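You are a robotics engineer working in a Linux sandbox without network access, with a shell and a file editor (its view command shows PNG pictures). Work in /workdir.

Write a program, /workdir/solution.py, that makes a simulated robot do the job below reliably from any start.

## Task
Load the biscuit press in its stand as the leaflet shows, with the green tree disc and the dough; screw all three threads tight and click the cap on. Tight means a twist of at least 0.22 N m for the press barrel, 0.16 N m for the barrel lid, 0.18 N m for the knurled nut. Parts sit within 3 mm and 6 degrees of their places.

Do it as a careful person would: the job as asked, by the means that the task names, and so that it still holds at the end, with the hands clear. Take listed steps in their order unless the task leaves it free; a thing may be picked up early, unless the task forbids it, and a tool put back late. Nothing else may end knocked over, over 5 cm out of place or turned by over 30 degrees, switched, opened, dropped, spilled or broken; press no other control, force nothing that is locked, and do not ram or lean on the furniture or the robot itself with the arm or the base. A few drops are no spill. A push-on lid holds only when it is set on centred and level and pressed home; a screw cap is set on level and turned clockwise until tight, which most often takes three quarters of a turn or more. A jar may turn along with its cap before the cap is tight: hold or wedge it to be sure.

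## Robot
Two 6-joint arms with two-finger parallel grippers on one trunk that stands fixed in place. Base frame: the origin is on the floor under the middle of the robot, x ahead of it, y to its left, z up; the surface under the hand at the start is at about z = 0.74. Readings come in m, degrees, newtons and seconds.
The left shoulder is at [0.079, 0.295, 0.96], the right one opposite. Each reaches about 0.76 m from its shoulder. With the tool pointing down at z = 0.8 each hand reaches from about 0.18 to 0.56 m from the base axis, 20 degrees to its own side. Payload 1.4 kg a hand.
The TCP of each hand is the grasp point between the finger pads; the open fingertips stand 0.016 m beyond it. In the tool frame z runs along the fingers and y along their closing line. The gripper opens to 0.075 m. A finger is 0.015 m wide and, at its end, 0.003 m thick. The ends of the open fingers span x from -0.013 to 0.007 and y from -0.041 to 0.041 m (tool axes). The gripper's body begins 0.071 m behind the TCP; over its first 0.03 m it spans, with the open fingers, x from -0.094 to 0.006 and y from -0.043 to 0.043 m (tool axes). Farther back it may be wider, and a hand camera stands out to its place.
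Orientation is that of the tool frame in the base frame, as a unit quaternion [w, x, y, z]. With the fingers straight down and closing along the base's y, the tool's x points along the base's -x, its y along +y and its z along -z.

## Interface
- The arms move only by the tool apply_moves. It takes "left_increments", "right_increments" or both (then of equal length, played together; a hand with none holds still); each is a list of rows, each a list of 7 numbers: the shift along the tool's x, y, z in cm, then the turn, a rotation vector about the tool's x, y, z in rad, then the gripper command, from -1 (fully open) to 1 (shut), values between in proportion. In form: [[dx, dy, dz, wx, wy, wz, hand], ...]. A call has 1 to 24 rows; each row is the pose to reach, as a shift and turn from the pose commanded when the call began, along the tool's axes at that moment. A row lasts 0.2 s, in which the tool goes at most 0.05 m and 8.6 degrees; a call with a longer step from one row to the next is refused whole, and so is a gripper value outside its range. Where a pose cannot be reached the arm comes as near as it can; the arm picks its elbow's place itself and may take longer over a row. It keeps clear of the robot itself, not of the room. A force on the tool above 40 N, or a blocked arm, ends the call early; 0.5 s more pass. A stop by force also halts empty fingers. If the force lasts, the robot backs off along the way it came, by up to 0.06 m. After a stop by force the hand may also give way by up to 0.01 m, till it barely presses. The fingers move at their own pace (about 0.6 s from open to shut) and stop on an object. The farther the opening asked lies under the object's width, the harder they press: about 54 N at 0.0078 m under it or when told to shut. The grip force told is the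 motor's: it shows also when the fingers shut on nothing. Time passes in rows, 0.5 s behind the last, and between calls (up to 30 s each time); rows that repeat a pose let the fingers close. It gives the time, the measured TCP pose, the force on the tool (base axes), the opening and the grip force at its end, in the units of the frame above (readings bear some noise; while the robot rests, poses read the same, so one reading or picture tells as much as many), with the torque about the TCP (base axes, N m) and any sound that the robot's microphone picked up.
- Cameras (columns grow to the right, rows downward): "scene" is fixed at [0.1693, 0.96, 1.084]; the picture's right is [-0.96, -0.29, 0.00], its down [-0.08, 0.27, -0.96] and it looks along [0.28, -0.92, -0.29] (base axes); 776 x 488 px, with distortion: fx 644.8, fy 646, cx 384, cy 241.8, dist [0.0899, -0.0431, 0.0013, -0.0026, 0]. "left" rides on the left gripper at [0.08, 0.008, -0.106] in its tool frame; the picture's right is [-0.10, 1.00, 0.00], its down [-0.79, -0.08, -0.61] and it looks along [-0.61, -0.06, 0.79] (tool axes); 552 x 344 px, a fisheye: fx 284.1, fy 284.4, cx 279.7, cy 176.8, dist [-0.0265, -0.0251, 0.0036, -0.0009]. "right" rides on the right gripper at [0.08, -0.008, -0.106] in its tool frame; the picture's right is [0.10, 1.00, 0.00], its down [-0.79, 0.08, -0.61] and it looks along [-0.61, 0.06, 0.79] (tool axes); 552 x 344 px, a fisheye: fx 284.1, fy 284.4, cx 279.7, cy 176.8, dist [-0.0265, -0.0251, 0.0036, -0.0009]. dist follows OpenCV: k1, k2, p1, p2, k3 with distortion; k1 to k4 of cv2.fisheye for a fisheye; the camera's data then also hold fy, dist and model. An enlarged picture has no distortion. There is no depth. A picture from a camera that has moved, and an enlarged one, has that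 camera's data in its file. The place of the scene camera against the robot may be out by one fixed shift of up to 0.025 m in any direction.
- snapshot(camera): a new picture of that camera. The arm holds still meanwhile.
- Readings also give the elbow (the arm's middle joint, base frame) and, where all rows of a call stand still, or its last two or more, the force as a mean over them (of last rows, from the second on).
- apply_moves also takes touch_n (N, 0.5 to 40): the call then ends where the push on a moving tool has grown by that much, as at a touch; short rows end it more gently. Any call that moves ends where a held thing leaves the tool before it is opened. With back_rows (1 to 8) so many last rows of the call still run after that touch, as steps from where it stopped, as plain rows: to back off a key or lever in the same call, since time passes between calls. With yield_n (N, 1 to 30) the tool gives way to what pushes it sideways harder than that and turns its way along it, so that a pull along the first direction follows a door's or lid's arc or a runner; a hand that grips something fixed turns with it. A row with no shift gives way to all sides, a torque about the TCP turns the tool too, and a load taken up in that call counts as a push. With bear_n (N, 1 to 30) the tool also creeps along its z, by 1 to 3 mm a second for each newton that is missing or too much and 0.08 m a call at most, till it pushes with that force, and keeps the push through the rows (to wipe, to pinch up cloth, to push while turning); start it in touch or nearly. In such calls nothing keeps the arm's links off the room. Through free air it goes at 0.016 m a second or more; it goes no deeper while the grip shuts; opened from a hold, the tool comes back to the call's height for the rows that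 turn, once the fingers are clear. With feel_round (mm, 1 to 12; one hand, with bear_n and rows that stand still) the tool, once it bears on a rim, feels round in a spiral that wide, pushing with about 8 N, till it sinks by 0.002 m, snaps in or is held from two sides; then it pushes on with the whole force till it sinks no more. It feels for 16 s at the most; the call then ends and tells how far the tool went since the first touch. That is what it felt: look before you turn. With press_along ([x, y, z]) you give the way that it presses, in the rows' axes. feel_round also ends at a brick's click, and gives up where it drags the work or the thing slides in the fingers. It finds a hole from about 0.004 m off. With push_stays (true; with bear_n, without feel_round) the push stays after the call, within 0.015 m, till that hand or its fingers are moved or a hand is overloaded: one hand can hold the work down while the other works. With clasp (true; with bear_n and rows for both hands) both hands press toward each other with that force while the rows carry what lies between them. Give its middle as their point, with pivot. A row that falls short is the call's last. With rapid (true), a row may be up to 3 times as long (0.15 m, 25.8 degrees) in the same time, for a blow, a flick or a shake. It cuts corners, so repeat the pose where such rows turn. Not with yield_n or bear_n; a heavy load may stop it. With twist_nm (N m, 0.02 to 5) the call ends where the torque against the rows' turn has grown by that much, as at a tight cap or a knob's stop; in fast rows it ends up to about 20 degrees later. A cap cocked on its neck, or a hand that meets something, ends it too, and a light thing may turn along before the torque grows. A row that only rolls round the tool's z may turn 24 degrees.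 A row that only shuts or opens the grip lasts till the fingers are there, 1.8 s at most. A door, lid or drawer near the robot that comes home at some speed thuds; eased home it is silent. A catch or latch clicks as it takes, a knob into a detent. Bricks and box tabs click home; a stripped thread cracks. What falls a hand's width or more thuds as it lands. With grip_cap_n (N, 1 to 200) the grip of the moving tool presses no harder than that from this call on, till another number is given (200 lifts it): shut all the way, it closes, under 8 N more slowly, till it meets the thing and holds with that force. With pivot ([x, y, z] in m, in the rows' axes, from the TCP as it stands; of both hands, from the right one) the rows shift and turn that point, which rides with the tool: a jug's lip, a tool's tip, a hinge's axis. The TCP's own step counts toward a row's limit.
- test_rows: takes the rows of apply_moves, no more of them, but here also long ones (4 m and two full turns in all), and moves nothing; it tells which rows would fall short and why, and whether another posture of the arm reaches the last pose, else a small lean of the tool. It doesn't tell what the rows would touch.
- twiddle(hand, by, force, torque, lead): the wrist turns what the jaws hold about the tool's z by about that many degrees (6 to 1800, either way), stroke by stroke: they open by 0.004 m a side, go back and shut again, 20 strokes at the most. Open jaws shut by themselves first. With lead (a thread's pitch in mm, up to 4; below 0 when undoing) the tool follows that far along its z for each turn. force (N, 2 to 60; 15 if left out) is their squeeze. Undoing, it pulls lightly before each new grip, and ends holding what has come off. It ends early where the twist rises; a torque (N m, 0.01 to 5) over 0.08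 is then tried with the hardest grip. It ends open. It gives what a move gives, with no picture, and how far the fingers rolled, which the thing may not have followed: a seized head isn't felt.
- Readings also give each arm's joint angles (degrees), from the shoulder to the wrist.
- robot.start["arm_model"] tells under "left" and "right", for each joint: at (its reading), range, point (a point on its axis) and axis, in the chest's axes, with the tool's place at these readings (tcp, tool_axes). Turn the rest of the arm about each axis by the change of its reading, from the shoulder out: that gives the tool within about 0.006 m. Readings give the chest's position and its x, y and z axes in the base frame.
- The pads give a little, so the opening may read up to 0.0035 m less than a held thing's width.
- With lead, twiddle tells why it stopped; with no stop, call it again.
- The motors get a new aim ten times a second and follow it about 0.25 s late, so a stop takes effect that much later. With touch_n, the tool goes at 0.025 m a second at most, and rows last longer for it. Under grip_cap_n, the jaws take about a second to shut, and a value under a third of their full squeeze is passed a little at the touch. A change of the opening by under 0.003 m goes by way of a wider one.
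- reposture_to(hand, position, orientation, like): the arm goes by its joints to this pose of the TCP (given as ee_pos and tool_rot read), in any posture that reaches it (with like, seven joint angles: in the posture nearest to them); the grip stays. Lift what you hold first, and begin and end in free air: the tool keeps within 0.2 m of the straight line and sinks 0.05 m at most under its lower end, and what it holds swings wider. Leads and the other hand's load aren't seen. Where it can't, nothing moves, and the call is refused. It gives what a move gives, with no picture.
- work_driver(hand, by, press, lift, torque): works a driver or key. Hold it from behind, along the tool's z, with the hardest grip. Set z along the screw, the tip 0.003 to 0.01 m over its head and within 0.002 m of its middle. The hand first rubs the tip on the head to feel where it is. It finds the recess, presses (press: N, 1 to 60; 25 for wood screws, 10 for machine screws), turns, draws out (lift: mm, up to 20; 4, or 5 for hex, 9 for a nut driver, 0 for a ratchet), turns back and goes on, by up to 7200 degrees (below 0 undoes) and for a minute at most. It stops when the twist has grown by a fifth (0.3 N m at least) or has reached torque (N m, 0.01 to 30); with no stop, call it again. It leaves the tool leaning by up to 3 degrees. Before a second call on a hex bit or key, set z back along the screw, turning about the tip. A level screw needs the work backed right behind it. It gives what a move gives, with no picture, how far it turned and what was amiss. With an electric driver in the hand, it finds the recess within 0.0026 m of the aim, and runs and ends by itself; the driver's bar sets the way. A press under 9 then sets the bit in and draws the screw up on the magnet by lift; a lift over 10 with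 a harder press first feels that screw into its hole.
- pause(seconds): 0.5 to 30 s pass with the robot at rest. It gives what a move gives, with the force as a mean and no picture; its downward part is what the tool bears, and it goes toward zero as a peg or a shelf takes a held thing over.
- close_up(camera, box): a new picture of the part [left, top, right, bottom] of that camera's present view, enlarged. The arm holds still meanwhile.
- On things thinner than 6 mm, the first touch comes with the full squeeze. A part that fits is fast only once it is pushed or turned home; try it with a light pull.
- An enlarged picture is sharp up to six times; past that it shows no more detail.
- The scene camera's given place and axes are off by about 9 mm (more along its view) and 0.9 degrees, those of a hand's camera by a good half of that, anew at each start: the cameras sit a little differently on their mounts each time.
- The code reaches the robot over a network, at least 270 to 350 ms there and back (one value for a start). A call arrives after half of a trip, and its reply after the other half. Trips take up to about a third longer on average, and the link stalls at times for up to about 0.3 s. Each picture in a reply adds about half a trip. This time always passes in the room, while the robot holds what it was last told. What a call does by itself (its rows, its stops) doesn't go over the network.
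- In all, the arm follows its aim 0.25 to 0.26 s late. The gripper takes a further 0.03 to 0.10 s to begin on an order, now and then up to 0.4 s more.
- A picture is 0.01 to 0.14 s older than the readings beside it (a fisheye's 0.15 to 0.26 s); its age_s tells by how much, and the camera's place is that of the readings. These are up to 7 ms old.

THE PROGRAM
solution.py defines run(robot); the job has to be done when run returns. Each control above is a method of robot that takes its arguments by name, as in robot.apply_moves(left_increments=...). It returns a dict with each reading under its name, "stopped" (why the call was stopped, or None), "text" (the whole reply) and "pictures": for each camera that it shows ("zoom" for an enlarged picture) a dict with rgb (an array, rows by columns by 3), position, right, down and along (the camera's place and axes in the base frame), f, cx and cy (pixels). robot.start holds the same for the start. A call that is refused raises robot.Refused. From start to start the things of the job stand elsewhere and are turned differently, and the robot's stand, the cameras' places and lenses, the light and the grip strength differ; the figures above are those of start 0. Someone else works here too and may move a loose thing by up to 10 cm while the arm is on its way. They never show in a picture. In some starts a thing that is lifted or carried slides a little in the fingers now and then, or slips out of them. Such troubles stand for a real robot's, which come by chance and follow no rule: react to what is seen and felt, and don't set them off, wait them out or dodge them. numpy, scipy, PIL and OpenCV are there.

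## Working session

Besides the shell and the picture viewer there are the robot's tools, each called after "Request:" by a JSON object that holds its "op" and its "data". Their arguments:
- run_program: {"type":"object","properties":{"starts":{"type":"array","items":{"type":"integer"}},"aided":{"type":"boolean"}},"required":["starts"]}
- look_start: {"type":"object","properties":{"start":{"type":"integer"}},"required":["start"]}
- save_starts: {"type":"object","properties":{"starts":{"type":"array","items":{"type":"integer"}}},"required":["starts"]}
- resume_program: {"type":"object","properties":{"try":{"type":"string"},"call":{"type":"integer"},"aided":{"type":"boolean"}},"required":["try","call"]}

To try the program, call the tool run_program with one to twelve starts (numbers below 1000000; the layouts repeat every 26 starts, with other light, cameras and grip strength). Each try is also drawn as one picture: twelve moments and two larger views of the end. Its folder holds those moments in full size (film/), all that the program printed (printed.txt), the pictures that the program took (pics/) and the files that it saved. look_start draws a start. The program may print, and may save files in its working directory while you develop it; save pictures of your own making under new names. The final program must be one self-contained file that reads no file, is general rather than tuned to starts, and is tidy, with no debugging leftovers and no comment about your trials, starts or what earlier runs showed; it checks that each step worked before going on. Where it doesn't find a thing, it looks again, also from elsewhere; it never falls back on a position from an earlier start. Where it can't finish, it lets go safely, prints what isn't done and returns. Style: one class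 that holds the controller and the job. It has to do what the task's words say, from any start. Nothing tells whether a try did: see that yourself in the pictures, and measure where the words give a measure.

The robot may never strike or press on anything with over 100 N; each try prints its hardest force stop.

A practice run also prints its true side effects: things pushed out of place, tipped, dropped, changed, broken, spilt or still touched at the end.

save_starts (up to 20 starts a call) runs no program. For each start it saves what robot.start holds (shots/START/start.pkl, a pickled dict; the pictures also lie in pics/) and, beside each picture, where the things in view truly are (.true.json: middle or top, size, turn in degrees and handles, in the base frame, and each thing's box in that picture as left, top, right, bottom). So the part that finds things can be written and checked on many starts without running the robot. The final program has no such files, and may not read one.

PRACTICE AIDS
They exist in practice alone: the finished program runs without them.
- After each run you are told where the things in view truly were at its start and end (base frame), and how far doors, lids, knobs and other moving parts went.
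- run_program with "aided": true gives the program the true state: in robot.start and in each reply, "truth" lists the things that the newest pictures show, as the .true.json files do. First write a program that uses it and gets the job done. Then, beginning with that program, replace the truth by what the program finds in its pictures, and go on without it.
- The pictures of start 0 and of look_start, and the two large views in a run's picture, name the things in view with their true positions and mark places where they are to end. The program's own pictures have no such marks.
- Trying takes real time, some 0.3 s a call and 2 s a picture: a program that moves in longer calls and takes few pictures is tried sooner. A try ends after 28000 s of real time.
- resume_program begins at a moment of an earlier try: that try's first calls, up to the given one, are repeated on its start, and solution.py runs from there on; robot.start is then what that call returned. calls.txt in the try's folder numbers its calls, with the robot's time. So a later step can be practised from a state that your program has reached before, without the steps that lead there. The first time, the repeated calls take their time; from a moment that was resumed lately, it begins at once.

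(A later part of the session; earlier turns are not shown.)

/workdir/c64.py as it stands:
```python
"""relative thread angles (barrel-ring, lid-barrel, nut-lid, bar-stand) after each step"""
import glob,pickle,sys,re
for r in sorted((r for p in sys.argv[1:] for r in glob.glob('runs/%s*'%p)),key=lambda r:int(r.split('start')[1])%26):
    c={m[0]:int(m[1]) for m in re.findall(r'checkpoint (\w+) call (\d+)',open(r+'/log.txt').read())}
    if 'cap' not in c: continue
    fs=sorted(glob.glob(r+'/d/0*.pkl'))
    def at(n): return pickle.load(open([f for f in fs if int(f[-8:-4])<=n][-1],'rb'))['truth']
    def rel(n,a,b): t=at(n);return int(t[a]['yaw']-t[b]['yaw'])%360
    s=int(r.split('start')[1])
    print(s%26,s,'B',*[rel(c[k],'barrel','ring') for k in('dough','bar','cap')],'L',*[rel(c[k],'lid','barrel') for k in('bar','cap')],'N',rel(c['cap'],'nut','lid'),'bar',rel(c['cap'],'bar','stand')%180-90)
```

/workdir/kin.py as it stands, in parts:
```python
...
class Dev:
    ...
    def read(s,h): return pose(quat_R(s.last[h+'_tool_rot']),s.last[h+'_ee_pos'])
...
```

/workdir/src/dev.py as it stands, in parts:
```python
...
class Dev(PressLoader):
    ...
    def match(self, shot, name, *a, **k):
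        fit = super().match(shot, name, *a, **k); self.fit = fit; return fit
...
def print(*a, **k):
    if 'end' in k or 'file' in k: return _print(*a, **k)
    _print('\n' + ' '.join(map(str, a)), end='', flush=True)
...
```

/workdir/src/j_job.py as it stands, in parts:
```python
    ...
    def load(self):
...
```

Request:
{"op": "run_program", "data": {"starts": [316,342,324,350,300,301,302,303,304,305,306,307], "aided": true}}

```text
start 316: the program ran to its end; ended at 1667 s after 733 calls; force stops 0; side effects: none; picture: runs/054_start316/film.png
truly, at the start (base frame, m): filling stand middle [0.499, 0.074, 0.752], turned 48.0 degrees; disc ring middle [0.251, -0.029, 0.749], turned 4.0 degrees; tree disc middle [0.281, 0.238, 0.76], turned -32.0 degrees; chilled dough roll middle [0.272, 0.086, 0.772], turned -119.0 degrees; press plunger middle [0.473, -0.074, 0.807], turned 147.0 degrees; finger bar middle [0.596, -0.271, 0.744], turned 131.0 degrees; press barrel middle [0.502, 0.24, 0.785], turned -72.0 degrees; barrel lid middle [0.595, -0.111, 0.757], turned -161.0 degrees; knurled nut middle [0.693, -0.012, 0.746], turned -111.0 degrees; push cap middle [0.755, -0.137, 0.753], turned -9.0 degrees; heart disc middle [0.347, 0.196, 0.76], turned -32.0 degrees; disc rest middle [0.281, 0.238, 0.749], turned -32.0 degrees; star disc middle [0.215, 0.28, 0.76], turned -32.0 degrees; dough coaster middle [0.159, 0.194, 0.743], turned -45.0 degrees; biscuit press leaflet middle [0.762, 0.231, 0.873], turned -42.0 degrees
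truly, at the end (base frame, m): filling stand middle [0.499, 0.075, 0.752], turned 48.0 degrees; disc ring middle [0.499, 0.074, 0.763], turned -74.0 degrees; tree disc middle [0.499, 0.074, 0.76], turned -108.0 degrees; chilled dough roll middle [0.5, 0.073, 0.795], turned -152.0 degrees; press plunger middle [0.499, 0.074, 0.895], turned 147.0 degrees; finger bar middle [0.5, 0.075, 0.863], turned 140.0 degrees; press barrel middle [0.499, 0.074, 0.808], turned 58.0 degrees; barrel lid middle [0.499, 0.074, 0.861], turned 3.0 degrees; knurled nut middle [0.499, 0.074, 0.873], turned -105.0 degrees; push cap middle [0.499, 0.074, 0.964], turned 4.0 degrees; star disc middle [0.215, 0.28, 0.76], turned -32.0 degrees; disc rest middle [0.281, 0.238, 0.749], turned -32.0 degrees; heart disc middle [0.347, 0.196, 0.76], turned -32.0 degrees; dough coaster middle [0.159, 0.194, 0.743], turned -45.0 degrees
calls 733 pics 166 real 2201 in calls 1780

start 342: the program ran to its end; ended at 1918 s after 811 calls; force stops 0; side effects: none; picture: runs/054_start342/film.png
truly, at the start (base frame, m): filling stand middle [0.499, 0.074, 0.752], turned 48.0 degrees; disc ring middle [0.251, -0.029, 0.749], turned 4.0 degrees; tree disc middle [0.281, 0.238, 0.76], turned -32.0 degrees; chilled dough roll middle [0.272, 0.086, 0.772], turned -119.0 degrees; press plunger middle [0.473, -0.075, 0.807], turned 147.0 degrees; finger bar middle [0.596, -0.271, 0.744], turned 131.0 degrees; press barrel middle [0.502, 0.24, 0.785], turned -72.0 degrees; barrel lid middle [0.595, -0.111, 0.757], turned -161.0 degrees; knurled nut middle [0.693, -0.012, 0.746], turned -111.0 degrees; push cap middle [0.755, -0.137, 0.753], turned -9.0 degrees; heart disc middle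 [0.347, 0.196, 0.76], turned -32.0 degrees; disc rest middle [0.281, 0.238, 0.749], turned -32.0 degrees; star disc middle [0.216, 0.28, 0.76], turned -32.0 degrees; dough coaster middle [0.159, 0.194, 0.743], turned -45.0 degrees; biscuit press leaflet middle [0.762, 0.231, 0.873], turned -42.0 degrees
truly, at the end (base frame, m): filling stand middle [0.499, 0.074, 0.752], turned 47.0 degrees; disc ring middle [0.499, 0.074, 0.763], turned -75.0 degrees; chilled dough roll middle [0.499, 0.076, 0.795], turned -145.0 degrees; press plunger middle [0.5, 0.075, 0.895], turned 152.0 degrees; finger bar middle [0.5, 0.074, 0.863], turned 137.0 degrees; press barrel middle [0.499, 0.074, 0.808], turned 64.0 degrees; barrel lid middle [0.499, 0.074, 0.861], turned 42.0 degrees; knurled nut middle [0.499, 0.074, 0.873], turned -96.0 degrees; push cap middle [0.5, 0.075, 0.964], turned 114.0 degrees; star disc middle [0.215, 0.28, 0.76], turned -32.0 degrees; disc rest middle [0.281, 0.238, 0.749], turned -32.0 degrees; heart disc middle [0.347, 0.196, 0.76], turned -32.0 degrees; dough coaster middle [0.159, 0.194, 0.743], turned -45.0 degrees
calls 811 pics 192 real 2362 in calls 1932

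start 324: the program ran to its end; ended at 1748 s after 792 calls; force stops 0; side effects: none; picture: runs/054_start324/film.png
truly, at the start (base frame, m): filling stand middle [0.527, 0.046, 0.752], turned 35.0 degrees; disc ring middle [0.242, 0.108, 0.749], turned -139.0 degrees; tree disc middle [0.338, 0.245, 0.76], turned -38.0 degrees; chilled dough roll middle [0.36, -0.041, 0.772], turned 122.0 degrees; press plunger middle [0.519, -0.13, 0.807], turned 11.0 degrees; finger bar middle [0.754, -0.304, 0.744], turned 64.0 degrees; press barrel middle [0.5, 0.213, 0.785], turned -54.0 degrees; barrel lid middle [0.529, -0.243, 0.757], turned 101.0 degrees; knurled nut middle [0.685, -0.214, 0.746], turned 110.0 degrees; push cap middle [0.406, -0.152, 0.753], turned -76.0 degrees; heart disc middle [0.4, 0.197, 0.76], turned -38.0 degrees; disc rest middle [0.338, 0.245, 0.749], turned -38.0 degrees; star disc middle [0.277, 0.294, 0.76], turned -38.0 degrees; dough coaster middle [0.159, 0.194, 0.743], turned -45.0 degrees; biscuit press leaflet middle [0.643, 0.32, 0.873], turned -48.0 degrees
truly, at the end (base frame, m): filling stand middle [0.527, 0.047, 0.752], turned 35.0 degrees; disc ring middle [0.527, 0.047, 0.763], turned 153.0 degrees; tree disc middle [0.526, 0.046, 0.76], turned -32.0 degrees; chilled dough roll middle [0.527, 0.047, 0.795], turned 113.0 degrees; press plunger middle [0.527, 0.047, 0.895], turned 21.0 degrees; finger bar middle [0.527, 0.046, 0.863], turned 125.0 degrees; press barrel middle [0.527, 0.047, 0.808], turned 97.0 degrees; barrel lid middle [0.527, 0.047, 0.861], turned -56.0 degrees; knurled nut middle [0.527, 0.047, 0.873], turned 121.0 degrees; push cap middle [0.527, 0.047, 0.964], turned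 -50.0 degrees; star disc middle [0.277, 0.294, 0.76], turned -38.0 degrees; disc rest middle [0.338, 0.245, 0.749], turned -38.0 degrees; heart disc middle [0.4, 0.197, 0.76], turned -38.0 degrees; biscuit press leaflet middle [0.643, 0.32, 0.873], turned -48.0 degrees
calls 792 pics 184 real 2215 in calls 1816

start 350: the program ran to its end; ended at 1725 s after 775 calls; force stops 0; side effects: none; picture: runs/054_start350/film.png
truly, at the start (base frame, m): filling stand middle [0.527, 0.046, 0.752], turned 35.0 degrees; disc ring middle [0.242, 0.108, 0.749], turned -139.0 degrees; tree disc middle [0.338, 0.245, 0.76], turned -38.0 degrees; chilled dough roll middle [0.36, -0.042, 0.772], turned 122.0 degrees; press plunger middle [0.519, -0.13, 0.807], turned 11.0 degrees; finger bar middle [0.754, -0.304, 0.744], turned 64.0 degrees; press barrel middle [0.5, 0.213, 0.785], turned -54.0 degrees; barrel lid middle [0.529, -0.243, 0.757], turned 101.0 degrees; knurled nut middle [0.685, -0.214, 0.746], turned 110.0 degrees; push cap middle [0.406, -0.152, 0.753], turned -76.0 degrees; heart disc middle [0.4, 0.197, 0.76], turned -38.0 degrees; disc rest middle [0.338, 0.245, 0.749], turned -38.0 degrees; star disc middle [0.277, 0.294, 0.76], turned -38.0 degrees; dough coaster middle [0.159, 0.194, 0.743], turned -45.0 degrees; biscuit press leaflet middle [0.644, 0.32, 0.873], turned -48.0 degrees
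truly, at the end (base frame, m): filling stand middle [0.527, 0.046, 0.752], turned 35.0 degrees; disc ring middle [0.527, 0.047, 0.763], turned 153.0 degrees; chilled dough roll middle [0.527, 0.045, 0.795], turned 119.0 degrees; press plunger middle [0.528, 0.047, 0.895], turned 29.0 degrees; finger bar middle [0.527, 0.047, 0.863], turned -55.0 degrees; press barrel middle [0.527, 0.047, 0.808], turned 97.0 degrees; barrel lid middle [0.527, 0.047, 0.861], turned -58.0 degrees; knurled nut middle [0.527, 0.047, 0.873], turned 123.0 degrees; push cap middle [0.528, 0.047, 0.964], turned -50.0 degrees; star disc middle [0.277, 0.294, 0.76], turned -38.0 degrees; disc rest middle [0.338, 0.245, 0.749], turned -38.0 degrees; heart disc middle [0.4, 0.197, 0.76], turned -38.0 degrees; dough coaster middle [0.159, 0.194, 0.743], turned -45.0 degrees; biscuit press leaflet middle [0.644, 0.32, 0.873], turned -48.0 degrees
calls 775 pics 183 real 2193 in calls 1817

start 300: the program ran to its end; ended at 1435 s after 651 calls; force stops 0; side effects: none; picture: runs/054_start300/film.png
truly, at the start (base frame, m): filling stand middle [0.423, 0.158, 0.752], turned 80.0 degrees; disc ring middle [0.503, 0.326, 0.749], turned 36.0 degrees; tree disc middle [0.72, 0.36, 0.76], turned -93.0 degrees; chilled dough roll middle [0.362, 0.535, 0.772], turned -143.0 degrees; press plunger middle [0.453, -0.046, 0.807], turned -81.0 degrees; finger bar middle [0.486, -0.232, 0.744], turned -175.0 degrees; press barrel middle [0.653, 0.169, 0.785], turned -143.0 degrees; barrel lid middle [0.554, 0.19, 0.757], turned -159.0 degrees; knurled nut middle [0.368, -0.099, 0.746], turned 75.0 degrees; push cap middle [0.546, -0.037, 0.753], turned 178.0 degrees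; dough coaster middle [0.45, 0.475, 0.743], turned -90.0 degrees; heart disc middle [0.715, 0.282, 0.76], turned -93.0 degrees; disc rest middle [0.72, 0.36, 0.749], turned -93.0 degrees; star disc middle [0.724, 0.438, 0.76], turned -93.0 degrees
truly, at the end (base frame, m): filling stand middle [0.423, 0.159, 0.752], turned 80.0 degrees; disc ring middle [0.423, 0.159, 0.763], turned 17.0 degrees; tree disc middle [0.423, 0.159, 0.76], turned -135.0 degrees; chilled dough roll middle [0.423, 0.159, 0.795], turned 156.0 degrees; press plunger middle [0.423, 0.159, 0.895], turned -61.0 degrees; finger bar middle [0.423, 0.158, 0.863], turned 170.0 degrees; press barrel middle [0.423, 0.159, 0.808], turned 13.0 degrees; barrel lid middle [0.423, 0.159, 0.861], turned 39.0 degrees; knurled nut middle [0.423, 0.159, 0.873], turned 87.0 degrees; push cap middle [0.423, 0.159, 0.964], turned -172.0 degrees; dough coaster middle [0.45, 0.475, 0.743], turned -90.0 degrees
calls 651 pics 161 real 1962 in calls 1595

start 301: the program ran to its end; ended at 1513 s after 739 calls; force stops 0; side effects: none; picture: runs/054_start301/film.png
truly, at the start (base frame, m): filling stand middle [0.324, 0.039, 0.752], turned -10.0 degrees; disc ring middle [0.301, 0.241, 0.749], turned 159.0 degrees; tree disc middle [0.436, 0.314, 0.76], turned -107.0 degrees; chilled dough roll middle [0.383, 0.52, 0.772], turned -127.0 degrees; press plunger middle [0.517, -0.25, 0.807], turned 65.0 degrees; finger bar middle [0.493, -0.023, 0.744], turned -77.0 degrees; press barrel middle [0.575, 0.094, 0.785], turned 89.0 degrees; barrel lid middle [0.336, -0.13, 0.757], turned -34.0 degrees; knurled nut middle [0.216, -0.178, 0.746], turned 122.0 degrees; push cap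 middle [0.459, -0.135, 0.753], turned 41.0 degrees; heart disc middle [0.413, 0.239, 0.76], turned -107.0 degrees; disc rest middle [0.436, 0.314, 0.749], turned -107.0 degrees; dough coaster middle [0.3, 0.425, 0.743], turned -90.0 degrees; star disc middle [0.458, 0.388, 0.76], turned -107.0 degrees
truly, at the end (base frame, m): filling stand middle [0.324, 0.039, 0.752], turned -10.0 degrees; disc ring middle [0.324, 0.039, 0.763], turned 107.0 degrees; chilled dough roll middle [0.325, 0.04, 0.795], turned 155.0 degrees; press plunger middle [0.324, 0.039, 0.895], turned 112.0 degrees; finger bar middle [0.323, 0.039, 0.863], turned -99.0 degrees; press barrel middle [0.324, 0.039, 0.808], turned -84.0 degrees; barrel lid middle [0.324, 0.039, 0.861], turned 123.0 degrees; knurled nut middle [0.324, 0.039, 0.873], turned 177.0 degrees; push cap middle [0.324, 0.039, 0.964], turned 71.0 degrees; dough coaster middle [0.3, 0.425, 0.743], turned -90.0 degrees; star disc middle [0.458, 0.388, 0.76], turned -107.0 degrees; heart disc middle [0.413, 0.239, 0.76], turned -107.0 degrees; disc rest middle [0.436, 0.314, 0.749], turned -107.0 degrees
calls 739 pics 166 real 2083 in calls 1721

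start 302: the program ran to its end; ended at 1413 s after 668 calls; force stops 0; side effects: none; picture: runs/054_start302/film.png
truly, at the start (base frame, m): filling stand middle [0.4, 0.029, 0.752], turned 47.0 degrees; disc ring middle [0.277, 0.241, 0.749], turned -178.0 degrees; tree disc middle [0.508, 0.319, 0.76], turned -90.0 degrees; chilled dough roll middle [0.387, 0.514, 0.772], turned -31.0 degrees; press plunger middle [0.596, 0.135, 0.807], turned 140.0 degrees; finger bar middle [0.603, 0.057, 0.744], turned 173.0 degrees; press barrel middle [0.399, 0.221, 0.785], turned -138.0 degrees; barrel lid middle [0.358, -0.134, 0.757], turned 65.0 degrees; knurled nut middle [0.472, -0.269, 0.746], turned 114.0 degrees; push cap middle [0.562, -0.273, 0.753], turned 79.0 degrees; heart disc middle [0.508, 0.241, 0.76], turned -90.0 degrees; disc rest middle [0.508, 0.319, 0.749], turned -90.0 degrees; dough coaster middle [0.35, 0.425, 0.743], turned -90.0 degrees; star disc middle [0.508, 0.397, 0.76], turned -90.0 degrees
truly, at the end (base frame, m): filling stand middle [0.4, 0.03, 0.752], turned 46.0 degrees; disc ring middle [0.4, 0.03, 0.763], turned 164.0 degrees; tree disc middle [0.4, 0.03, 0.76], turned -105.0 degrees; chilled dough roll middle [0.4, 0.028, 0.795], turned -104.0 degrees; press plunger middle [0.4, 0.03, 0.895], turned 109.0 degrees; finger bar middle [0.401, 0.029, 0.863], turned 136.0 degrees; press barrel middle [0.4, 0.03, 0.808], turned 14.0 degrees; barrel lid middle [0.4, 0.03, 0.861], turned -111.0 degrees; knurled nut middle [0.4, 0.03, 0.873], turned 144.0 degrees; push cap middle [0.4, 0.03, 0.964], turned 116.0 degrees; dough coaster middle [0.35, 0.425, 0.743], turned -90.0 degrees; star disc middle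 [0.508, 0.397, 0.76], turned -90.0 degrees; disc rest middle [0.508, 0.319, 0.749], turned -90.0 degrees; heart disc middle [0.508, 0.241, 0.76], turned -90.0 degrees
calls 668 pics 164 real 1866 in calls 1520

start 303: the program ran to its end; ended at 1480 s after 683 calls; force stops 0; side effects: none; picture: runs/054_start303/film.png
truly, at the start (base frame, m): filling stand middle [0.524, -0.142, 0.752], turned -75.0 degrees; disc ring middle [0.435, 0.003, 0.749], turned 133.0 degrees; tree disc middle [0.559, 0.178, 0.76], turned -82.0 degrees; chilled dough roll middle [0.326, 0.335, 0.772], turned -170.0 degrees; press plunger middle [0.394, -0.343, 0.807], turned 22.0 degrees; finger bar middle [0.544, -0.396, 0.744], turned 90.0 degrees; press barrel middle [0.362, -0.162, 0.785], turned 72.0 degrees; barrel lid middle [0.35, -0.424, 0.757], turned 17.0 degrees; knurled nut middle [0.637, -0.288, 0.746], turned 108.0 degrees; push cap middle [0.734, -0.331, 0.753], turned 140.0 degrees; dough coaster middle [0.4, 0.275, 0.743], turned -90.0 degrees; star disc middle [0.549, 0.256, 0.76], turned -82.0 degrees; disc rest middle [0.559, 0.178, 0.749], turned -82.0 degrees
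truly, at the end (base frame, m): filling stand middle [0.524, -0.142, 0.752], turned -76.0 degrees; disc ring middle [0.524, -0.142, 0.763], turned 162.0 degrees; tree disc middle [0.524, -0.142, 0.76], turned -103.0 degrees; chilled dough roll middle [0.523, -0.141, 0.795], turned 166.0 degrees; press plunger middle [0.524, -0.142, 0.895], turned 25.0 degrees; finger bar middle [0.524, -0.142, 0.863], turned -166.0 degrees; press barrel middle [0.524, -0.142, 0.808], turned -107.0 degrees; barrel lid middle [0.524, -0.142, 0.861], turned -81.0 degrees; knurled nut middle [0.524, -0.142, 0.873], turned 104.0 degrees; push cap middle [0.524, -0.142, 0.964], turned 166.0 degrees; dough coaster middle [0.4, 0.275, 0.743], turned -90.0 degrees; star disc middle [0.549, 0.256, 0.76], turned -82.0 degrees
calls 683 pics 162 real 1939 in calls 1586

start 304: the program ran to its end; ended at 1540 s after 671 calls; force stops 0; side effects: none; picture: runs/054_start304/film.png
truly, at the start (base frame, m): filling stand middle [0.362, 0.1, 0.752], turned -176.0 degrees; disc ring middle [0.444, -0.086, 0.749], turned 61.0 degrees; tree disc middle [0.591, 0.113, 0.76], turned -95.0 degrees; chilled dough roll middle [0.313, 0.284, 0.772], turned 35.0 degrees; press plunger middle [0.474, 0.006, 0.807], turned 97.0 degrees; finger bar middle [0.376, -0.477, 0.744], turned -150.0 degrees; press barrel middle [0.491, 0.191, 0.785], turned -27.0 degrees; barrel lid middle [0.639, -0.303, 0.757], turned 89.0 degrees; knurled nut middle [0.511, -0.303, 0.746], turned -47.0 degrees; push cap middle [0.649, -0.1, 0.753], turned -5.0 degrees; dough coaster middle [0.4, 0.275, 0.743], turned -90.0 degrees; heart disc middle [0.584, 0.036, 0.76], turned -95.0 degrees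; star disc middle [0.597, 0.191, 0.76], turned -95.0 degrees; disc rest middle [0.591, 0.113, 0.749], turned -95.0 degrees
truly, at the end (base frame, m): filling stand middle [0.362, 0.101, 0.752], turned -178.0 degrees; disc ring middle [0.362, 0.101, 0.763], turned 120.0 degrees; tree disc middle [0.362, 0.101, 0.76], turned -137.0 degrees; chilled dough roll middle [0.362, 0.101, 0.795], turned 18.0 degrees; press plunger middle [0.362, 0.101, 0.895], turned 110.0 degrees; finger bar middle [0.362, 0.101, 0.863], turned -86.0 degrees; press barrel middle [0.362, 0.101, 0.808], turned 111.0 degrees; barrel lid middle [0.362, 0.101, 0.861], turned -22.0 degrees; knurled nut middle [0.362, 0.101, 0.873], turned 14.0 degrees; push cap middle [0.362, 0.101, 0.964], turned 47.0 degrees; dough coaster middle [0.4, 0.275, 0.743], turned -90.0 degrees
calls 671 pics 168 real 2002 in calls 1624

start 305: the program ran to its end; ended at 1393 s after 637 calls; force stops 0; side effects: none; picture: runs/054_start305/film.png
truly, at the start (base frame, m): filling stand middle [0.388, 0.042, 0.752], turned 102.0 degrees; disc ring middle [0.392, 0.225, 0.749], turned 47.0 degrees; tree disc middle [0.574, 0.248, 0.76], turned -83.0 degrees; chilled dough roll middle [0.439, 0.451, 0.758], turned -30.0 degrees; press plunger middle [0.302, -0.157, 0.807], turned -160.0 degrees; finger bar middle [0.407, -0.279, 0.744], turned -131.0 degrees; press barrel middle [0.301, 0.201, 0.785], turned -64.0 degrees; barrel lid middle [0.593, -0.01, 0.757], turned -164.0 degrees; knurled nut middle [0.315, -0.25, 0.746], turned 163.0 degrees; push cap middle [0.468, -0.145, 0.753], turned -154.0 degrees; heart disc middle [0.583, 0.17, 0.76], turned -83.0 degrees; dough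 coaster middle [0.392, 0.371, 0.743], turned -75.0 degrees; disc rest middle [0.574, 0.248, 0.749], turned -83.0 degrees; star disc middle [0.565, 0.325, 0.76], turned -83.0 degrees
truly, at the end (base frame, m): filling stand middle [0.388, 0.042, 0.752], turned 102.0 degrees; disc ring middle [0.388, 0.042, 0.763], turned 40.0 degrees; tree disc middle [0.389, 0.042, 0.76], turned -91.0 degrees; chilled dough roll middle [0.389, 0.043, 0.795], turned 178.0 degrees; press plunger middle [0.389, 0.041, 0.895], turned -141.0 degrees; finger bar middle [0.388, 0.042, 0.863], turned -170.0 degrees; press barrel middle [0.388, 0.042, 0.808], turned 82.0 degrees; barrel lid middle [0.388, 0.042, 0.861], turned 34.0 degrees; knurled nut middle [0.388, 0.042, 0.873], turned -164.0 degrees; push cap middle [0.389, 0.041, 0.964], turned -131.0 degrees; dough coaster middle [0.392, 0.371, 0.743], turned -75.0 degrees; star disc middle [0.565, 0.325, 0.76], turned -83.0 degrees; disc rest middle [0.574, 0.248, 0.749], turned -83.0 degrees
calls 637 pics 161 real 1808 in calls 1482

start 306: the program ran to its end; ended at 1482 s after 688 calls; force stops 0; side effects: none; picture: runs/054_start306/film.png
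truly, at the start (base frame, m): filling stand middle [0.459, -0.099, 0.752], turned -176.0 degrees; disc ring middle [0.364, 0.044, 0.749], turned -66.0 degrees; tree disc middle [0.57, 0.16, 0.76], turned -90.0 degrees; chilled dough roll middle [0.493, 0.33, 0.772], turned 112.0 degrees; press plunger middle [0.314, -0.141, 0.807], turned -30.0 degrees; finger bar middle [0.377, -0.459, 0.744], turned -55.0 degrees; press barrel middle [0.476, 0.047, 0.785], turned -158.0 degrees; barrel lid middle [0.428, -0.266, 0.757], turned 145.0 degrees; knurled nut middle [0.319, -0.253, 0.746], turned 78.0 degrees; push cap middle [0.407, -0.341, 0.753], turned 175.0 degrees; dough coaster middle [0.4, 0.275, 0.743], turned -90.0 degrees; star disc middle [0.57, 0.238, 0.76], turned -90.0 degrees
truly, at the end (base frame, m): filling stand middle [0.459, -0.099, 0.752], turned -176.0 degrees; disc ring middle [0.459, -0.099, 0.763], turned -58.0 degrees; tree disc middle [0.458, -0.098, 0.76], turned -100.0 degrees; chilled dough roll middle [0.458, -0.101, 0.795], turned 60.0 degrees; press plunger middle [0.459, -0.099, 0.895], turned -17.0 degrees; finger bar middle [0.459, -0.099, 0.863], turned 95.0 degrees; press barrel middle [0.459, -0.099, 0.808], turned -8.0 degrees; barrel lid middle [0.459, -0.099, 0.861], turned -33.0 degrees; knurled nut middle [0.459, -0.099, 0.873], turned 64.0 degrees; push cap middle [0.459, -0.099, 0.964], turned -151.0 degrees; dough coaster middle [0.4, 0.275, 0.743], turned -90.0 degrees; star disc middle [0.57, 0.238, 0.76], turned -90.0 degrees
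calls 688 pics 158 real 1992 in calls 1640

start 307: the program ran to its end; ended at 1536 s after 685 calls; force stops 0; side effects: none; picture: runs/054_start307/film.png
truly, at the start (base frame, m): filling stand middle [0.6, -0.064, 0.752], turned -97.0 degrees; disc ring middle [0.343, 0.071, 0.749], turned 178.0 degrees; tree disc middle [0.501, 0.171, 0.76], turned -94.0 degrees; chilled dough roll middle [0.656, 0.157, 0.772], turned 101.0 degrees; press plunger middle [0.323, -0.109, 0.807], turned 69.0 degrees; finger bar middle [0.518, -0.356, 0.744], turned 7.0 degrees; press barrel middle [0.362, 0.372, 0.785], turned 113.0 degrees; barrel lid middle [0.472, -0.009, 0.757], turned 4.0 degrees; knurled nut middle [0.352, -0.448, 0.746], turned 9.0 degrees; push cap middle [0.626, -0.343, 0.753], turned 124.0 degrees; heart disc middle [0.495, 0.093, 0.76], turned -94.0 degrees; dough coaster middle [0.4, 0.275, 0.743], turned -90.0 degrees; disc rest middle [0.501, 0.171, 0.749], turned -94.0 degrees; star disc middle [0.506, 0.249, 0.76], turned -94.0 degrees
truly, at the end (base frame, m): filling stand middle [0.6, -0.064, 0.752], turned -97.0 degrees; disc ring middle [0.6, -0.064, 0.763], turned 140.0 degrees; tree disc middle [0.598, -0.064, 0.76], turned -131.0 degrees; chilled dough roll middle [0.601, -0.065, 0.795], turned 79.0 degrees; press plunger middle [0.6, -0.063, 0.895], turned 82.0 degrees; finger bar middle [0.6, -0.064, 0.863], turned -10.0 degrees; press barrel middle [0.6, -0.064, 0.808], turned -167.0 degrees; barrel lid middle [0.6, -0.064, 0.861], turned 162.0 degrees; knurled nut middle [0.6, -0.064, 0.873], turned 65.0 degrees; push cap middle [0.6, -0.063, 0.964], turned 146.0 degrees; dough coaster middle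 [0.4, 0.275, 0.743], turned -90.0 degrees; star disc middle [0.506, 0.249, 0.76], turned -94.0 degrees; disc rest middle [0.501, 0.171, 0.749], turned -94.0 degrees; heart disc middle [0.495, 0.093, 0.76], turned -94.0 degrees
calls 685 pics 166 real 1945 in calls 1599
```

```bash
cd /workdir; cp -r src old/src_0350; export OMP_NUM_THREADS=1 OPENBLAS_NUM_THREADS=1; grep -H "Not done\|Trying again\|DRAG\|VIA\|DOES NOT\|cannot be seen\|not seen\|stopped in\|thud\|crack" runs/054*/log.txt | grep -v "torque\|twist" | cut -c10-150; python3 c64.py 054; grep -c "The press is loaded" runs/054*/log.txt | tr '\n' ' '; grep -H "LOWER.*False" runs/054*/log.txt | cut -c10-190
```

```text
start303/log.txt:Trying again: the dough is not where it was.
start304/log.txt:PICK disc left cost 12.1 pitch 35 at [596.73 109.35 749.85] tilt 0 VIA [ 0.41 -0.18]
start304/log.txt:Trying again: the fingers missed the disc.
start316/log.txt:PICK bar right cost 7.5 pitch 35 at [ 595.37 -271.65  739.91] tilt 0 VIA [ 0.37 -0.03]
start316/log.txt:DRAG nut right cost 7.8 pitch 50 elbow 51 at [693.97 -12.72 739.97] way [-20.   -34.64]
start316/log.txt:DRAG cap right cost 2.9 pitch 60 elbow 36 at [ 755.6  -138.11  739.98] way [-65.78  23.94]
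start324/log.txt:DRAG bar right cost 13.1 pitch 60 elbow 49 at [ 754.82 -303.16  739.94] way [-70.   0.]
start324/log.txt:DRAG bar right cost 8.8 pitch 40 elbow 50 at [ 691.76 -306.1   739.97] way [-65.78  23.94]
start324/log.txt:DRAG bar right cost 8.3 pitch 30 elbow 52 at [ 633.94 -283.21  740.04] way [-35.    60.62]
start324/log.txt:DRAG bar right cost 8.2 pitch 30 elbow 48 at [ 601.69 -224.62  739.98] way [-35.    60.62]
start324/log.txt:DRAG bar right cost 8.0 pitch 20 elbow 50 at [ 569.38 -170.69  739.98] way [-65.78 -23.94]
start342/log.txt:PICK bar right cost 7.0 pitch 35 at [ 594.98 -271.93  739.91] tilt 0 VIA [ 0.45 -0.18]
start342/log.txt:DRAG nut right cost 7.8 pitch 50 elbow 50 at [694.19 -13.15 739.94] way [-20.   -34.64]
start342/log.txt:DRAG cap right cost 2.9 pitch 60 elbow 35 at [ 755.71 -138.21  739.97] way [-65.78  23.94]
start342/log.txt:DRAG cap right cost 2.9 pitch 60 elbow 45 at [736.01 -82.79 740.  ] way [-65.78  23.94]
start342/log.txt:PICK cap right cost 11.8 pitch 0 at [733.23 -74.13 750.76] tilt 60 VIA [ 0.38 -0.06]
start350/log.txt:DRAG bar right cost 16.1 pitch 60 elbow 47 at [ 757.24 -304.03  739.96] way [-70.   0.]
start350/log.txt:DRAG bar right cost 8.8 pitch 40 elbow 51 at [ 690.59 -304.66  739.98] way [-65.78  23.94]
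start350/log.txt:PICK bar right cost 8.4 pitch 45 at [ 629.6  -279.32  740.02] tilt 0 VIA [0.36 0.08]
4 342 B 142 140 139 L 338 338 N 222 bar 0
4 316 B 135 133 132 L 305 305 N 252 bar 1
12 324 B 307 304 304 L 207 207 N 177 bar 0
12 350 B 306 304 304 L 205 205 N 180 bar 0
14 300 B 358 356 355 L 27 27 N 48 bar 0
15 301 B 171 169 169 L 208 207 N 54 bar 1
16 302 B 212 210 210 L 235 235 N 255 bar 0
17 303 B 93 92 91 L 26 26 N 185 bar 0
18 304 B 354 351 351 L 227 226 N 37 bar 2
19 305 B 47 43 42 L 311 312 N 162 bar -2
20 306 B 52 51 51 L 334 334 N 98 bar 1
21 307 B 55 53 52 L 330 330 N 263 bar -3
runs/054_start300/log.txt:1 runs/054_start301/log.txt:1 runs/054_start302/log.txt:1 runs/054_start303/log.txt:1 runs/054_start304/log.txt:1 runs/054_start305/log.txt:1 runs/054_start306/log.txt:1 runs/054_start307/log.txt:1 runs/054_start316/log.txt:1 runs/054_start324/log.txt:1 runs/054_start342/log.txt:1 runs/054_start350/log.txt:1 start306/log.txt:LOWER nut plunger False [ 0.8  0.4 78.4] true [-1.  2.] [-0.5  2.9 -2.5] lean 1.6 grip [-0.5 -0.  -0.1 -0.1  0.3  0.1] [-3.7, 3.0, -0.9]
start306/log.txt:LOWER nut plunger False [-0.6  1.2 78. ] true [-2.  3.] [-0.7  4.2 -3. ] lean 0.9 grip [-0.3  0.  -0.4 -0.2  0.8  0.1] [-2.8, 2.0, -0.7]
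start324/log.txt:LOWER cap plunger False [ 0.4  0.1 12.3] true [0. 2.] [-0.5  3.   0.9] lean 1.2 grip [-1.  -0.1  0.  -0.  -0.3  0.1] [-1.5, 0.0, -1.1]
start342/log.txt:LOWER bar plunger False [ 0.1  1.1 75.9] true [-3.  3.] [-2.9  2.8 -3.7] lean 1.3 grip [ 0.9  0.5 -3.9  0.6  0.7 -0.8] [-1.9, 1.0, -1.2]
```

```bash
cd /workdir && grep -A22 -m1 "^DRAG cap" runs/054_start342/log.txt | cut -c1-170; grep -A9 -m1 "^DRAG cap" runs/054_start316/log.txt | cut -c1-170; grep -B4 -A18 -m1 "^PICK disc" runs/054_start304/log.txt | cut -c1-170; cat > c82.py <<'E'
import pickle,glob,sys
r,name,a,b=sys.argv[1:5]; last=None
for f in sorted(glob.glob('runs/%s/d/*.pkl'%r),key=lambda f:int(f[-8:-4])):
    if int(a)<=int(f[-8:-4])<=int(b):
        t=pickle.load(open(f,'rb'))['truth'].get(name); t=t and (t['centre'],t['yaw'],t['tilt'])
        if t!=last: print(f[-9:-4],t); last=t
E
python3 c82.py 054_start342 cap 0 900;  python3 c82.py 054_start304 disc 0 200
```

```text
DRAG cap right cost 2.9 pitch 60 elbow 35 at [ 755.71 -138.21  739.97] way [-65.78  23.94]
   #708r MISS-cap 0.05/0/0.3
   #713 wide right cap
   #714r cap 0.82/0/0.9
   #716r cap 0.82/0/0.6
   #717 wide right
DRAG cap right cost 2.9 pitch 60 elbow 45 at [736.01 -82.79 740.  ] way [-65.78  23.94]
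   #720r cap 0.88/0/0.5 s3.8 s1.6
   #725 turn -0 dz 0.3 twist 1.31 w 0.0 top 127.0 pad [ 246.2 -166.1   30.8] [5.0, 2.1, 1.1]
   #726 turn 1 dz -23.8 twist 0.58 w 0.0 top 127.0 pad [ 170.6 -148.2    6.5] [2.4, 1.1, -1.4]
   #732 wide right cap
   #733r cap 0.85/0/0.6
   #735r cap 0.85/0/1.5
   #736 wide right
PICK cap right cost 11.8 pitch 0 at [733.23 -74.13 750.76] tilt 60 VIA [ 0.38 -0.06]
   #738r cap 0.80/0/0.9
   #741r cap 0.91/1/0.8 s3.8 s2.6 s2.1 s2.4
   width 0.0367 5.0
   #751r cap 0.81/3/5.6
   #758r cap 0.79/0/1.1
   #759 wide right
PICK cap left cost 0.6 pitch 45 at [377.36 -61.75 740.01] tilt 0 
   #763l cap 0.79/1/1.1
DRAG cap right cost 2.9 pitch 60 elbow 36 at [ 755.6  -138.11  739.98] way [-65.78  23.94]
   #671r cap 0.89/0/1.3 s3.2
   #675 turn 0 dz -0.7 twist -0.22 w 0.2 top 126.7 pad [ 265.  -219.3   29.8] [0.2, -1.1, 1.5]
   #677 turn 0 dz 0.7 twist 0.65 w 0.2 top 126.7 pad [ 201.7 -200.    30.5] [3.3, -0.1, 1.4]
   #683 wide right cap
   #684r cap 0.85/0/1.0
   #686r cap 0.85/0/0.6
   #687 wide right
PICK cap right cost 1.0 pitch 52 at [ 705.43 -121.42  740.01] tilt 0 
   #689r cap 0.84/0/1.0
>> ring foot [ 0.1  0.1 13.9] lean 0.2 yaw -0.3 stand [362.3  98.1] -176.5 TRUE [ 0.  0. 14.] 124.0 0 [0.362, 0.1] -176.0
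== checkpoint disc call 92 time 157.6 real 209
   #95l disc 0.73/15/13.7
   #96 wide left
PICK disc left cost 12.1 pitch 35 at [596.73 109.35 749.85] tilt 0 VIA [ 0.41 -0.18]
   #98l disc 0.75/14/8.9
   #101l disc 0.73/4/3.6 s2.7
   #104l disc 0.87/4/2.5 s1.9
   #106l disc 0.85/5/1.7 s1.0 s2.0 s1.3
   #110l disc 0.88/1/1.0
Trying again: the fingers missed the disc.
   #117 wide left disc
   #118l disc 0.79/1/3.3
   #120l disc 0.85/0/0.8
   #121 wide left
PICK disc left cost 4.4 pitch 35 at [591.31 111.95 756.42] tilt 0 
   #123l disc 0.79/3/2.4
   #126l disc 0.83/3/1.5 s1.9
   #129l disc 0.52/0/0.4 s5.4 s4.2 s1.7 s2.3
   #134l disc 0.36/1/0.7 s1.9 s1.6
   #137l disc 0.53/1/0.6
   width 0.043 60.2
== checkpoint disc_held call 139 time 270.6 real 327
/0007 ([0.755, -0.137, 0.753], -9.0, 0)
/0708 ([0.736, -0.082, 0.753], -9.0, 0)
w0732 ([0.723, -0.071, 0.756], 29.0, 60)
/0751 ([0.375, -0.063, 0.784], 94.0, 1)
/0758 ([0.377, -0.061, 0.753], 94.0, 0)
/0774 ([0.501, 0.077, 0.999], 114.0, 0)
/0780 ([0.498, 0.075, 0.976], 114.0, 0)
/0786 ([0.5, 0.076, 0.979], 114.0, 0)
/0793 ([0.5, 0.075, 0.965], 114.0, 0)
/0808 ([0.5, 0.075, 0.964], 114.0, 0)
/0007 ([0.591, 0.113, 0.76], -95.0, 0)
w0117 ([0.591, 0.114, 0.76], -94.0, 0)
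/0142 ([0.361, 0.101, 0.799], -131.0, 1)
/0147 ([0.363, 0.099, 0.778], -131.0, 0)
/0150 ([0.363, 0.099, 0.773], -131.0, 0)
/0155 ([0.363, 0.099, 0.76], -131.0, 0)
/0187 ([0.362, 0.099, 0.761], -133.0, 1)
/0198 ([0.362, 0.099, 0.761], -133.0, 0)
```

```bash
cd /workdir && export OMP_NUM_THREADS=1 OPENBLAS_NUM_THREADS=1; grep -h -m1 "^PICK disc" runs/04[4-9]*/log.txt runs/05*/log.txt | sed 's/.*at \[ *//; s/\].*//' | awk '{printf "%d\n",$3+.5}' | sort -n | uniq -c | tr '\n' ' '; echo; grep -n "disc" runs/054_start304/log.txt | head -5 | cut -c1-150; python3 - <<'E'
import re,glob,collections
c=collections.Counter()
for f in sorted(glob.glob('runs/04[6-9]*/log.txt')+glob.glob('runs/05[124]*/log.txt')):
    L=open(f).read().split('\n')
    for i,l in enumerate(L):
        if l.startswith('PICK'):
            n=l.split()[1]
            for k in (i-2,i+1,i+2):
                m=re.match(r'\s+#\d+[lr] %s ([\d.]+)/(\d+)/([\d.]+)'%n,L[k]) if k<len(L) else None
                if m:
                    c[min(int(m[2]),15)]+=1
                    if int(m[2])>8: print(f[5:17],k-i,L[k][:60],l[l.index('at'):])
print(sorted(c.items()))
E
sed -n '/^def fit_edges/,$p' src/c_edges.py
```

```text
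      1 750       3 756      14 757      45 758       4 759 
4:   #11 wide left stand ring disc barrel dough plunger lid bar nut cap
10:   #22 wide left ring disc barrel dough plunger lid bar nut cap
13:   #25l disc 0.76/7/14.3
54:== checkpoint disc call 92 time 157.6 real 209
55:   #95l disc 0.73/15/13.7
049_start201 -2    #385r bar 0.63/17/6.0 at [ 405.59 -277.97  739.7 ] tilt 0 
049_start202 -2    #241r plunger 0.56/19/6.6 at [ 313.85 -145.98  740.26] tilt 0 
049_start203 -2    #280r plunger 0.56/22/8.2 at [ 323.59 -114.11  740.26] tilt 0 
049_start220 -2    #441l bar 0.67/37/24.1 at [363.54  85.89 740.  ] tilt 0 
051_start229 -2    #294r plunger 0.67/13/6.1 at [ 323.51 -112.8   740.23] tilt 0 
051_start229 -2    #335r lid 0.65/10/3.9 at [471.79  -7.09 739.85] tilt 0 
051_start272 -2    #237r dough 0.88/9/4.2 at [360.5  -41.1  739.87] tilt 0 
052_start254 -2    #267r plunger 0.56/14/5.6 at [ 313.51 -145.6   740.23] tilt 0 
052_start254 -2    #308r lid 0.63/9/4.2 at [ 426.45 -266.59  739.8 ] tilt 0 
054_start304 -2    #95l disc 0.73/15/13.7 at [596.73 109.35 749.85] tilt 0 VIA [ 0.41 -0.18]
054_start304 1    #98l disc 0.75/14/8.9 at [596.73 109.35 749.85] tilt 0 VIA [ 0.41 -0.18]
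054_start306 -2    #254r plunger 0.48/12/5.1 at [ 313.23 -146.36  740.2 ] tilt 0 
[(0, 561), (1, 746), (2, 215), (3, 95), (4, 46), (5, 14), (6, 11), (7, 5), (8, 6), (9, 2), (10, 1), (12, 1), (13, 1), (14, 2), (15, 5)]
def fit_edges(mesh, expected, spread, shot, blockers=None):
    """Fits a mesh near its expected pose in the camera's frame; spread is that pose's covariance.
    Where that leaves much room, the best of several starts is taken."""
    best = Record(pose=expected, score=0, surprise=0, line=outline(mesh, expected, shot, blockers))
    if len(best.line.points) < 25:
        return best
    slopes = pixel_slopes(best.line, expected, shot)
    doubt = 3.5 * np.sqrt((slopes @ spread * slopes).sum(1).max())
    scale = MM * shot.focal / norm(expected[:3, 3])
    reaches = np.maximum([16, 8, 4, 3], 1.4 * scale)
    draws = np.random.default_rng(0).multivariate_normal(np.zeros(6), 2 * spread, 8)
    for tried, draw in enumerate(np.r_[np.zeros((2, 6)), np.c_[draws, -draws].reshape(-1, 6)][:int(doubt / 4) + 2]):
        pose = expected @ as_pose(draw)
        line = outline(mesh, pose, shot, blockers)
        if tried and len(line.points):
            pose = best_swing(line, shot, np.clip(doubt, 3.5 * scale, 250))[0] @ pose
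        fit = refine(mesh, pose, expected, inv(spread), shot, blockers, reaches[int(doubt < 8):])
        if fit and fit.score - fit.surprise / 300 > best.score - best.surprise / 300:
            best = fit
        if best.score > 0.68:
            break
    return best


def refine(mesh, pose, expected, prior, shot, blockers, reaches):
    """Draws a mesh's outline onto the edges within so many pixels, ever more narrowly."""
    for reach in reaches:
        line = outline(mesh, pose, shot, blockers)
        if len(line.points) < 25:
            return None
        places, strength = edge_peaks(shot.image, line, reach)
        quality = strength ** 2 / (strength ** 2 + 9) * np.sqrt(strength / (strength.max(1, keepdims=True) + 1e-6))
        for width in reach * np.array([0.7, 0.5, 0.35, 0.25, 0.2, 0.2]):
            moved = ((project(apply(pose, line.points), shot) - line.pixels) * line.normals).sum(1)
            misses = places - moved[:, None]
            weights = quality / (1 + (misses / width) ** 2) ** 2
            chosen = np.arange(len(moved)), weights.argmax(1)
            slopes = pixel_slopes(line, pose, shot)
            weighted = slopes.T * weights[chosen] * 0.2 / width ** 2
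            pull = weighted @ misses[chosen] - prior @ as_step(inv(expected) @ pose)
            pose = pose @ as_pose(np.linalg.solve(weighted @ slopes + prior, pull))
    step, score = as_step(inv(expected) @ pose), weights[chosen].mean()
    if len(mesh.tint):
        score *= colour_credit(mesh, pose, shot, blockers)
    return Record(pose=pose, score=score, line=line, weights=weights[chosen], step=step,
                  information=weighted @ slopes, surprise=step @ prior @ step)


def colour_credit(mesh, pose, shot, blockers):
    """A factor for a fit's score: 0 where the mesh's faces lack their colour, 1 where they are hidden."""
    corners = apply(pose, mesh.faces)
    middles, sizes = corners.mean(1), np.maximum(-np.linalg.det(corners), 0) ** 2
    pixels = project(middles, shot).round().astype(int)
    seen = ((pixels >= 0) & (pixels < shot.image.shape[1::-1])).all(1) & ~hidden(middles, blockers)
    coloured = (shot.image[pixels[seen, Y], pixels[seen, X]] @ np.transpose(mesh.tint) > 0).all(1)
    shares = sizes[seen] / sizes.sum()
    return min((2 * shares @ coloured + 0.05) / (shares.sum() + 0.05), mesh.credit)


def wholeness(mesh, fit, shot):
    """A factor for a fit's score that falls below 1 where much of the outline is hidden, or where only
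    edges that run one way agree."""
    if not fit.score:
        return 0
    normals = fit.line.normals
    weakest = np.linalg.eigvals(np.linalg.pinv(normals) * fit.weights @ normals).real.min()
    shown = len(normals) / (len(outline(mesh, fit.pose, shot).points) + 1)
    return min(1, shown / 0.8) * min(1, weakest / fit.weights.mean() / 0.6)


def pixel_slopes(line, pose, shot):
    """How far each outline point moves along its normal, in pixels, for a small step of the pose."""
    points = apply(pose, line.points)
    slope = np.c_[line.normals, -(line.normals * points[:, :2]).sum(1) / points[:, Z]] * shot.focal / points[:, 2:]
    slope = slope @ pose[:3, :3]
    return np.c_[slope, np.cross(line.points, slope)]
```

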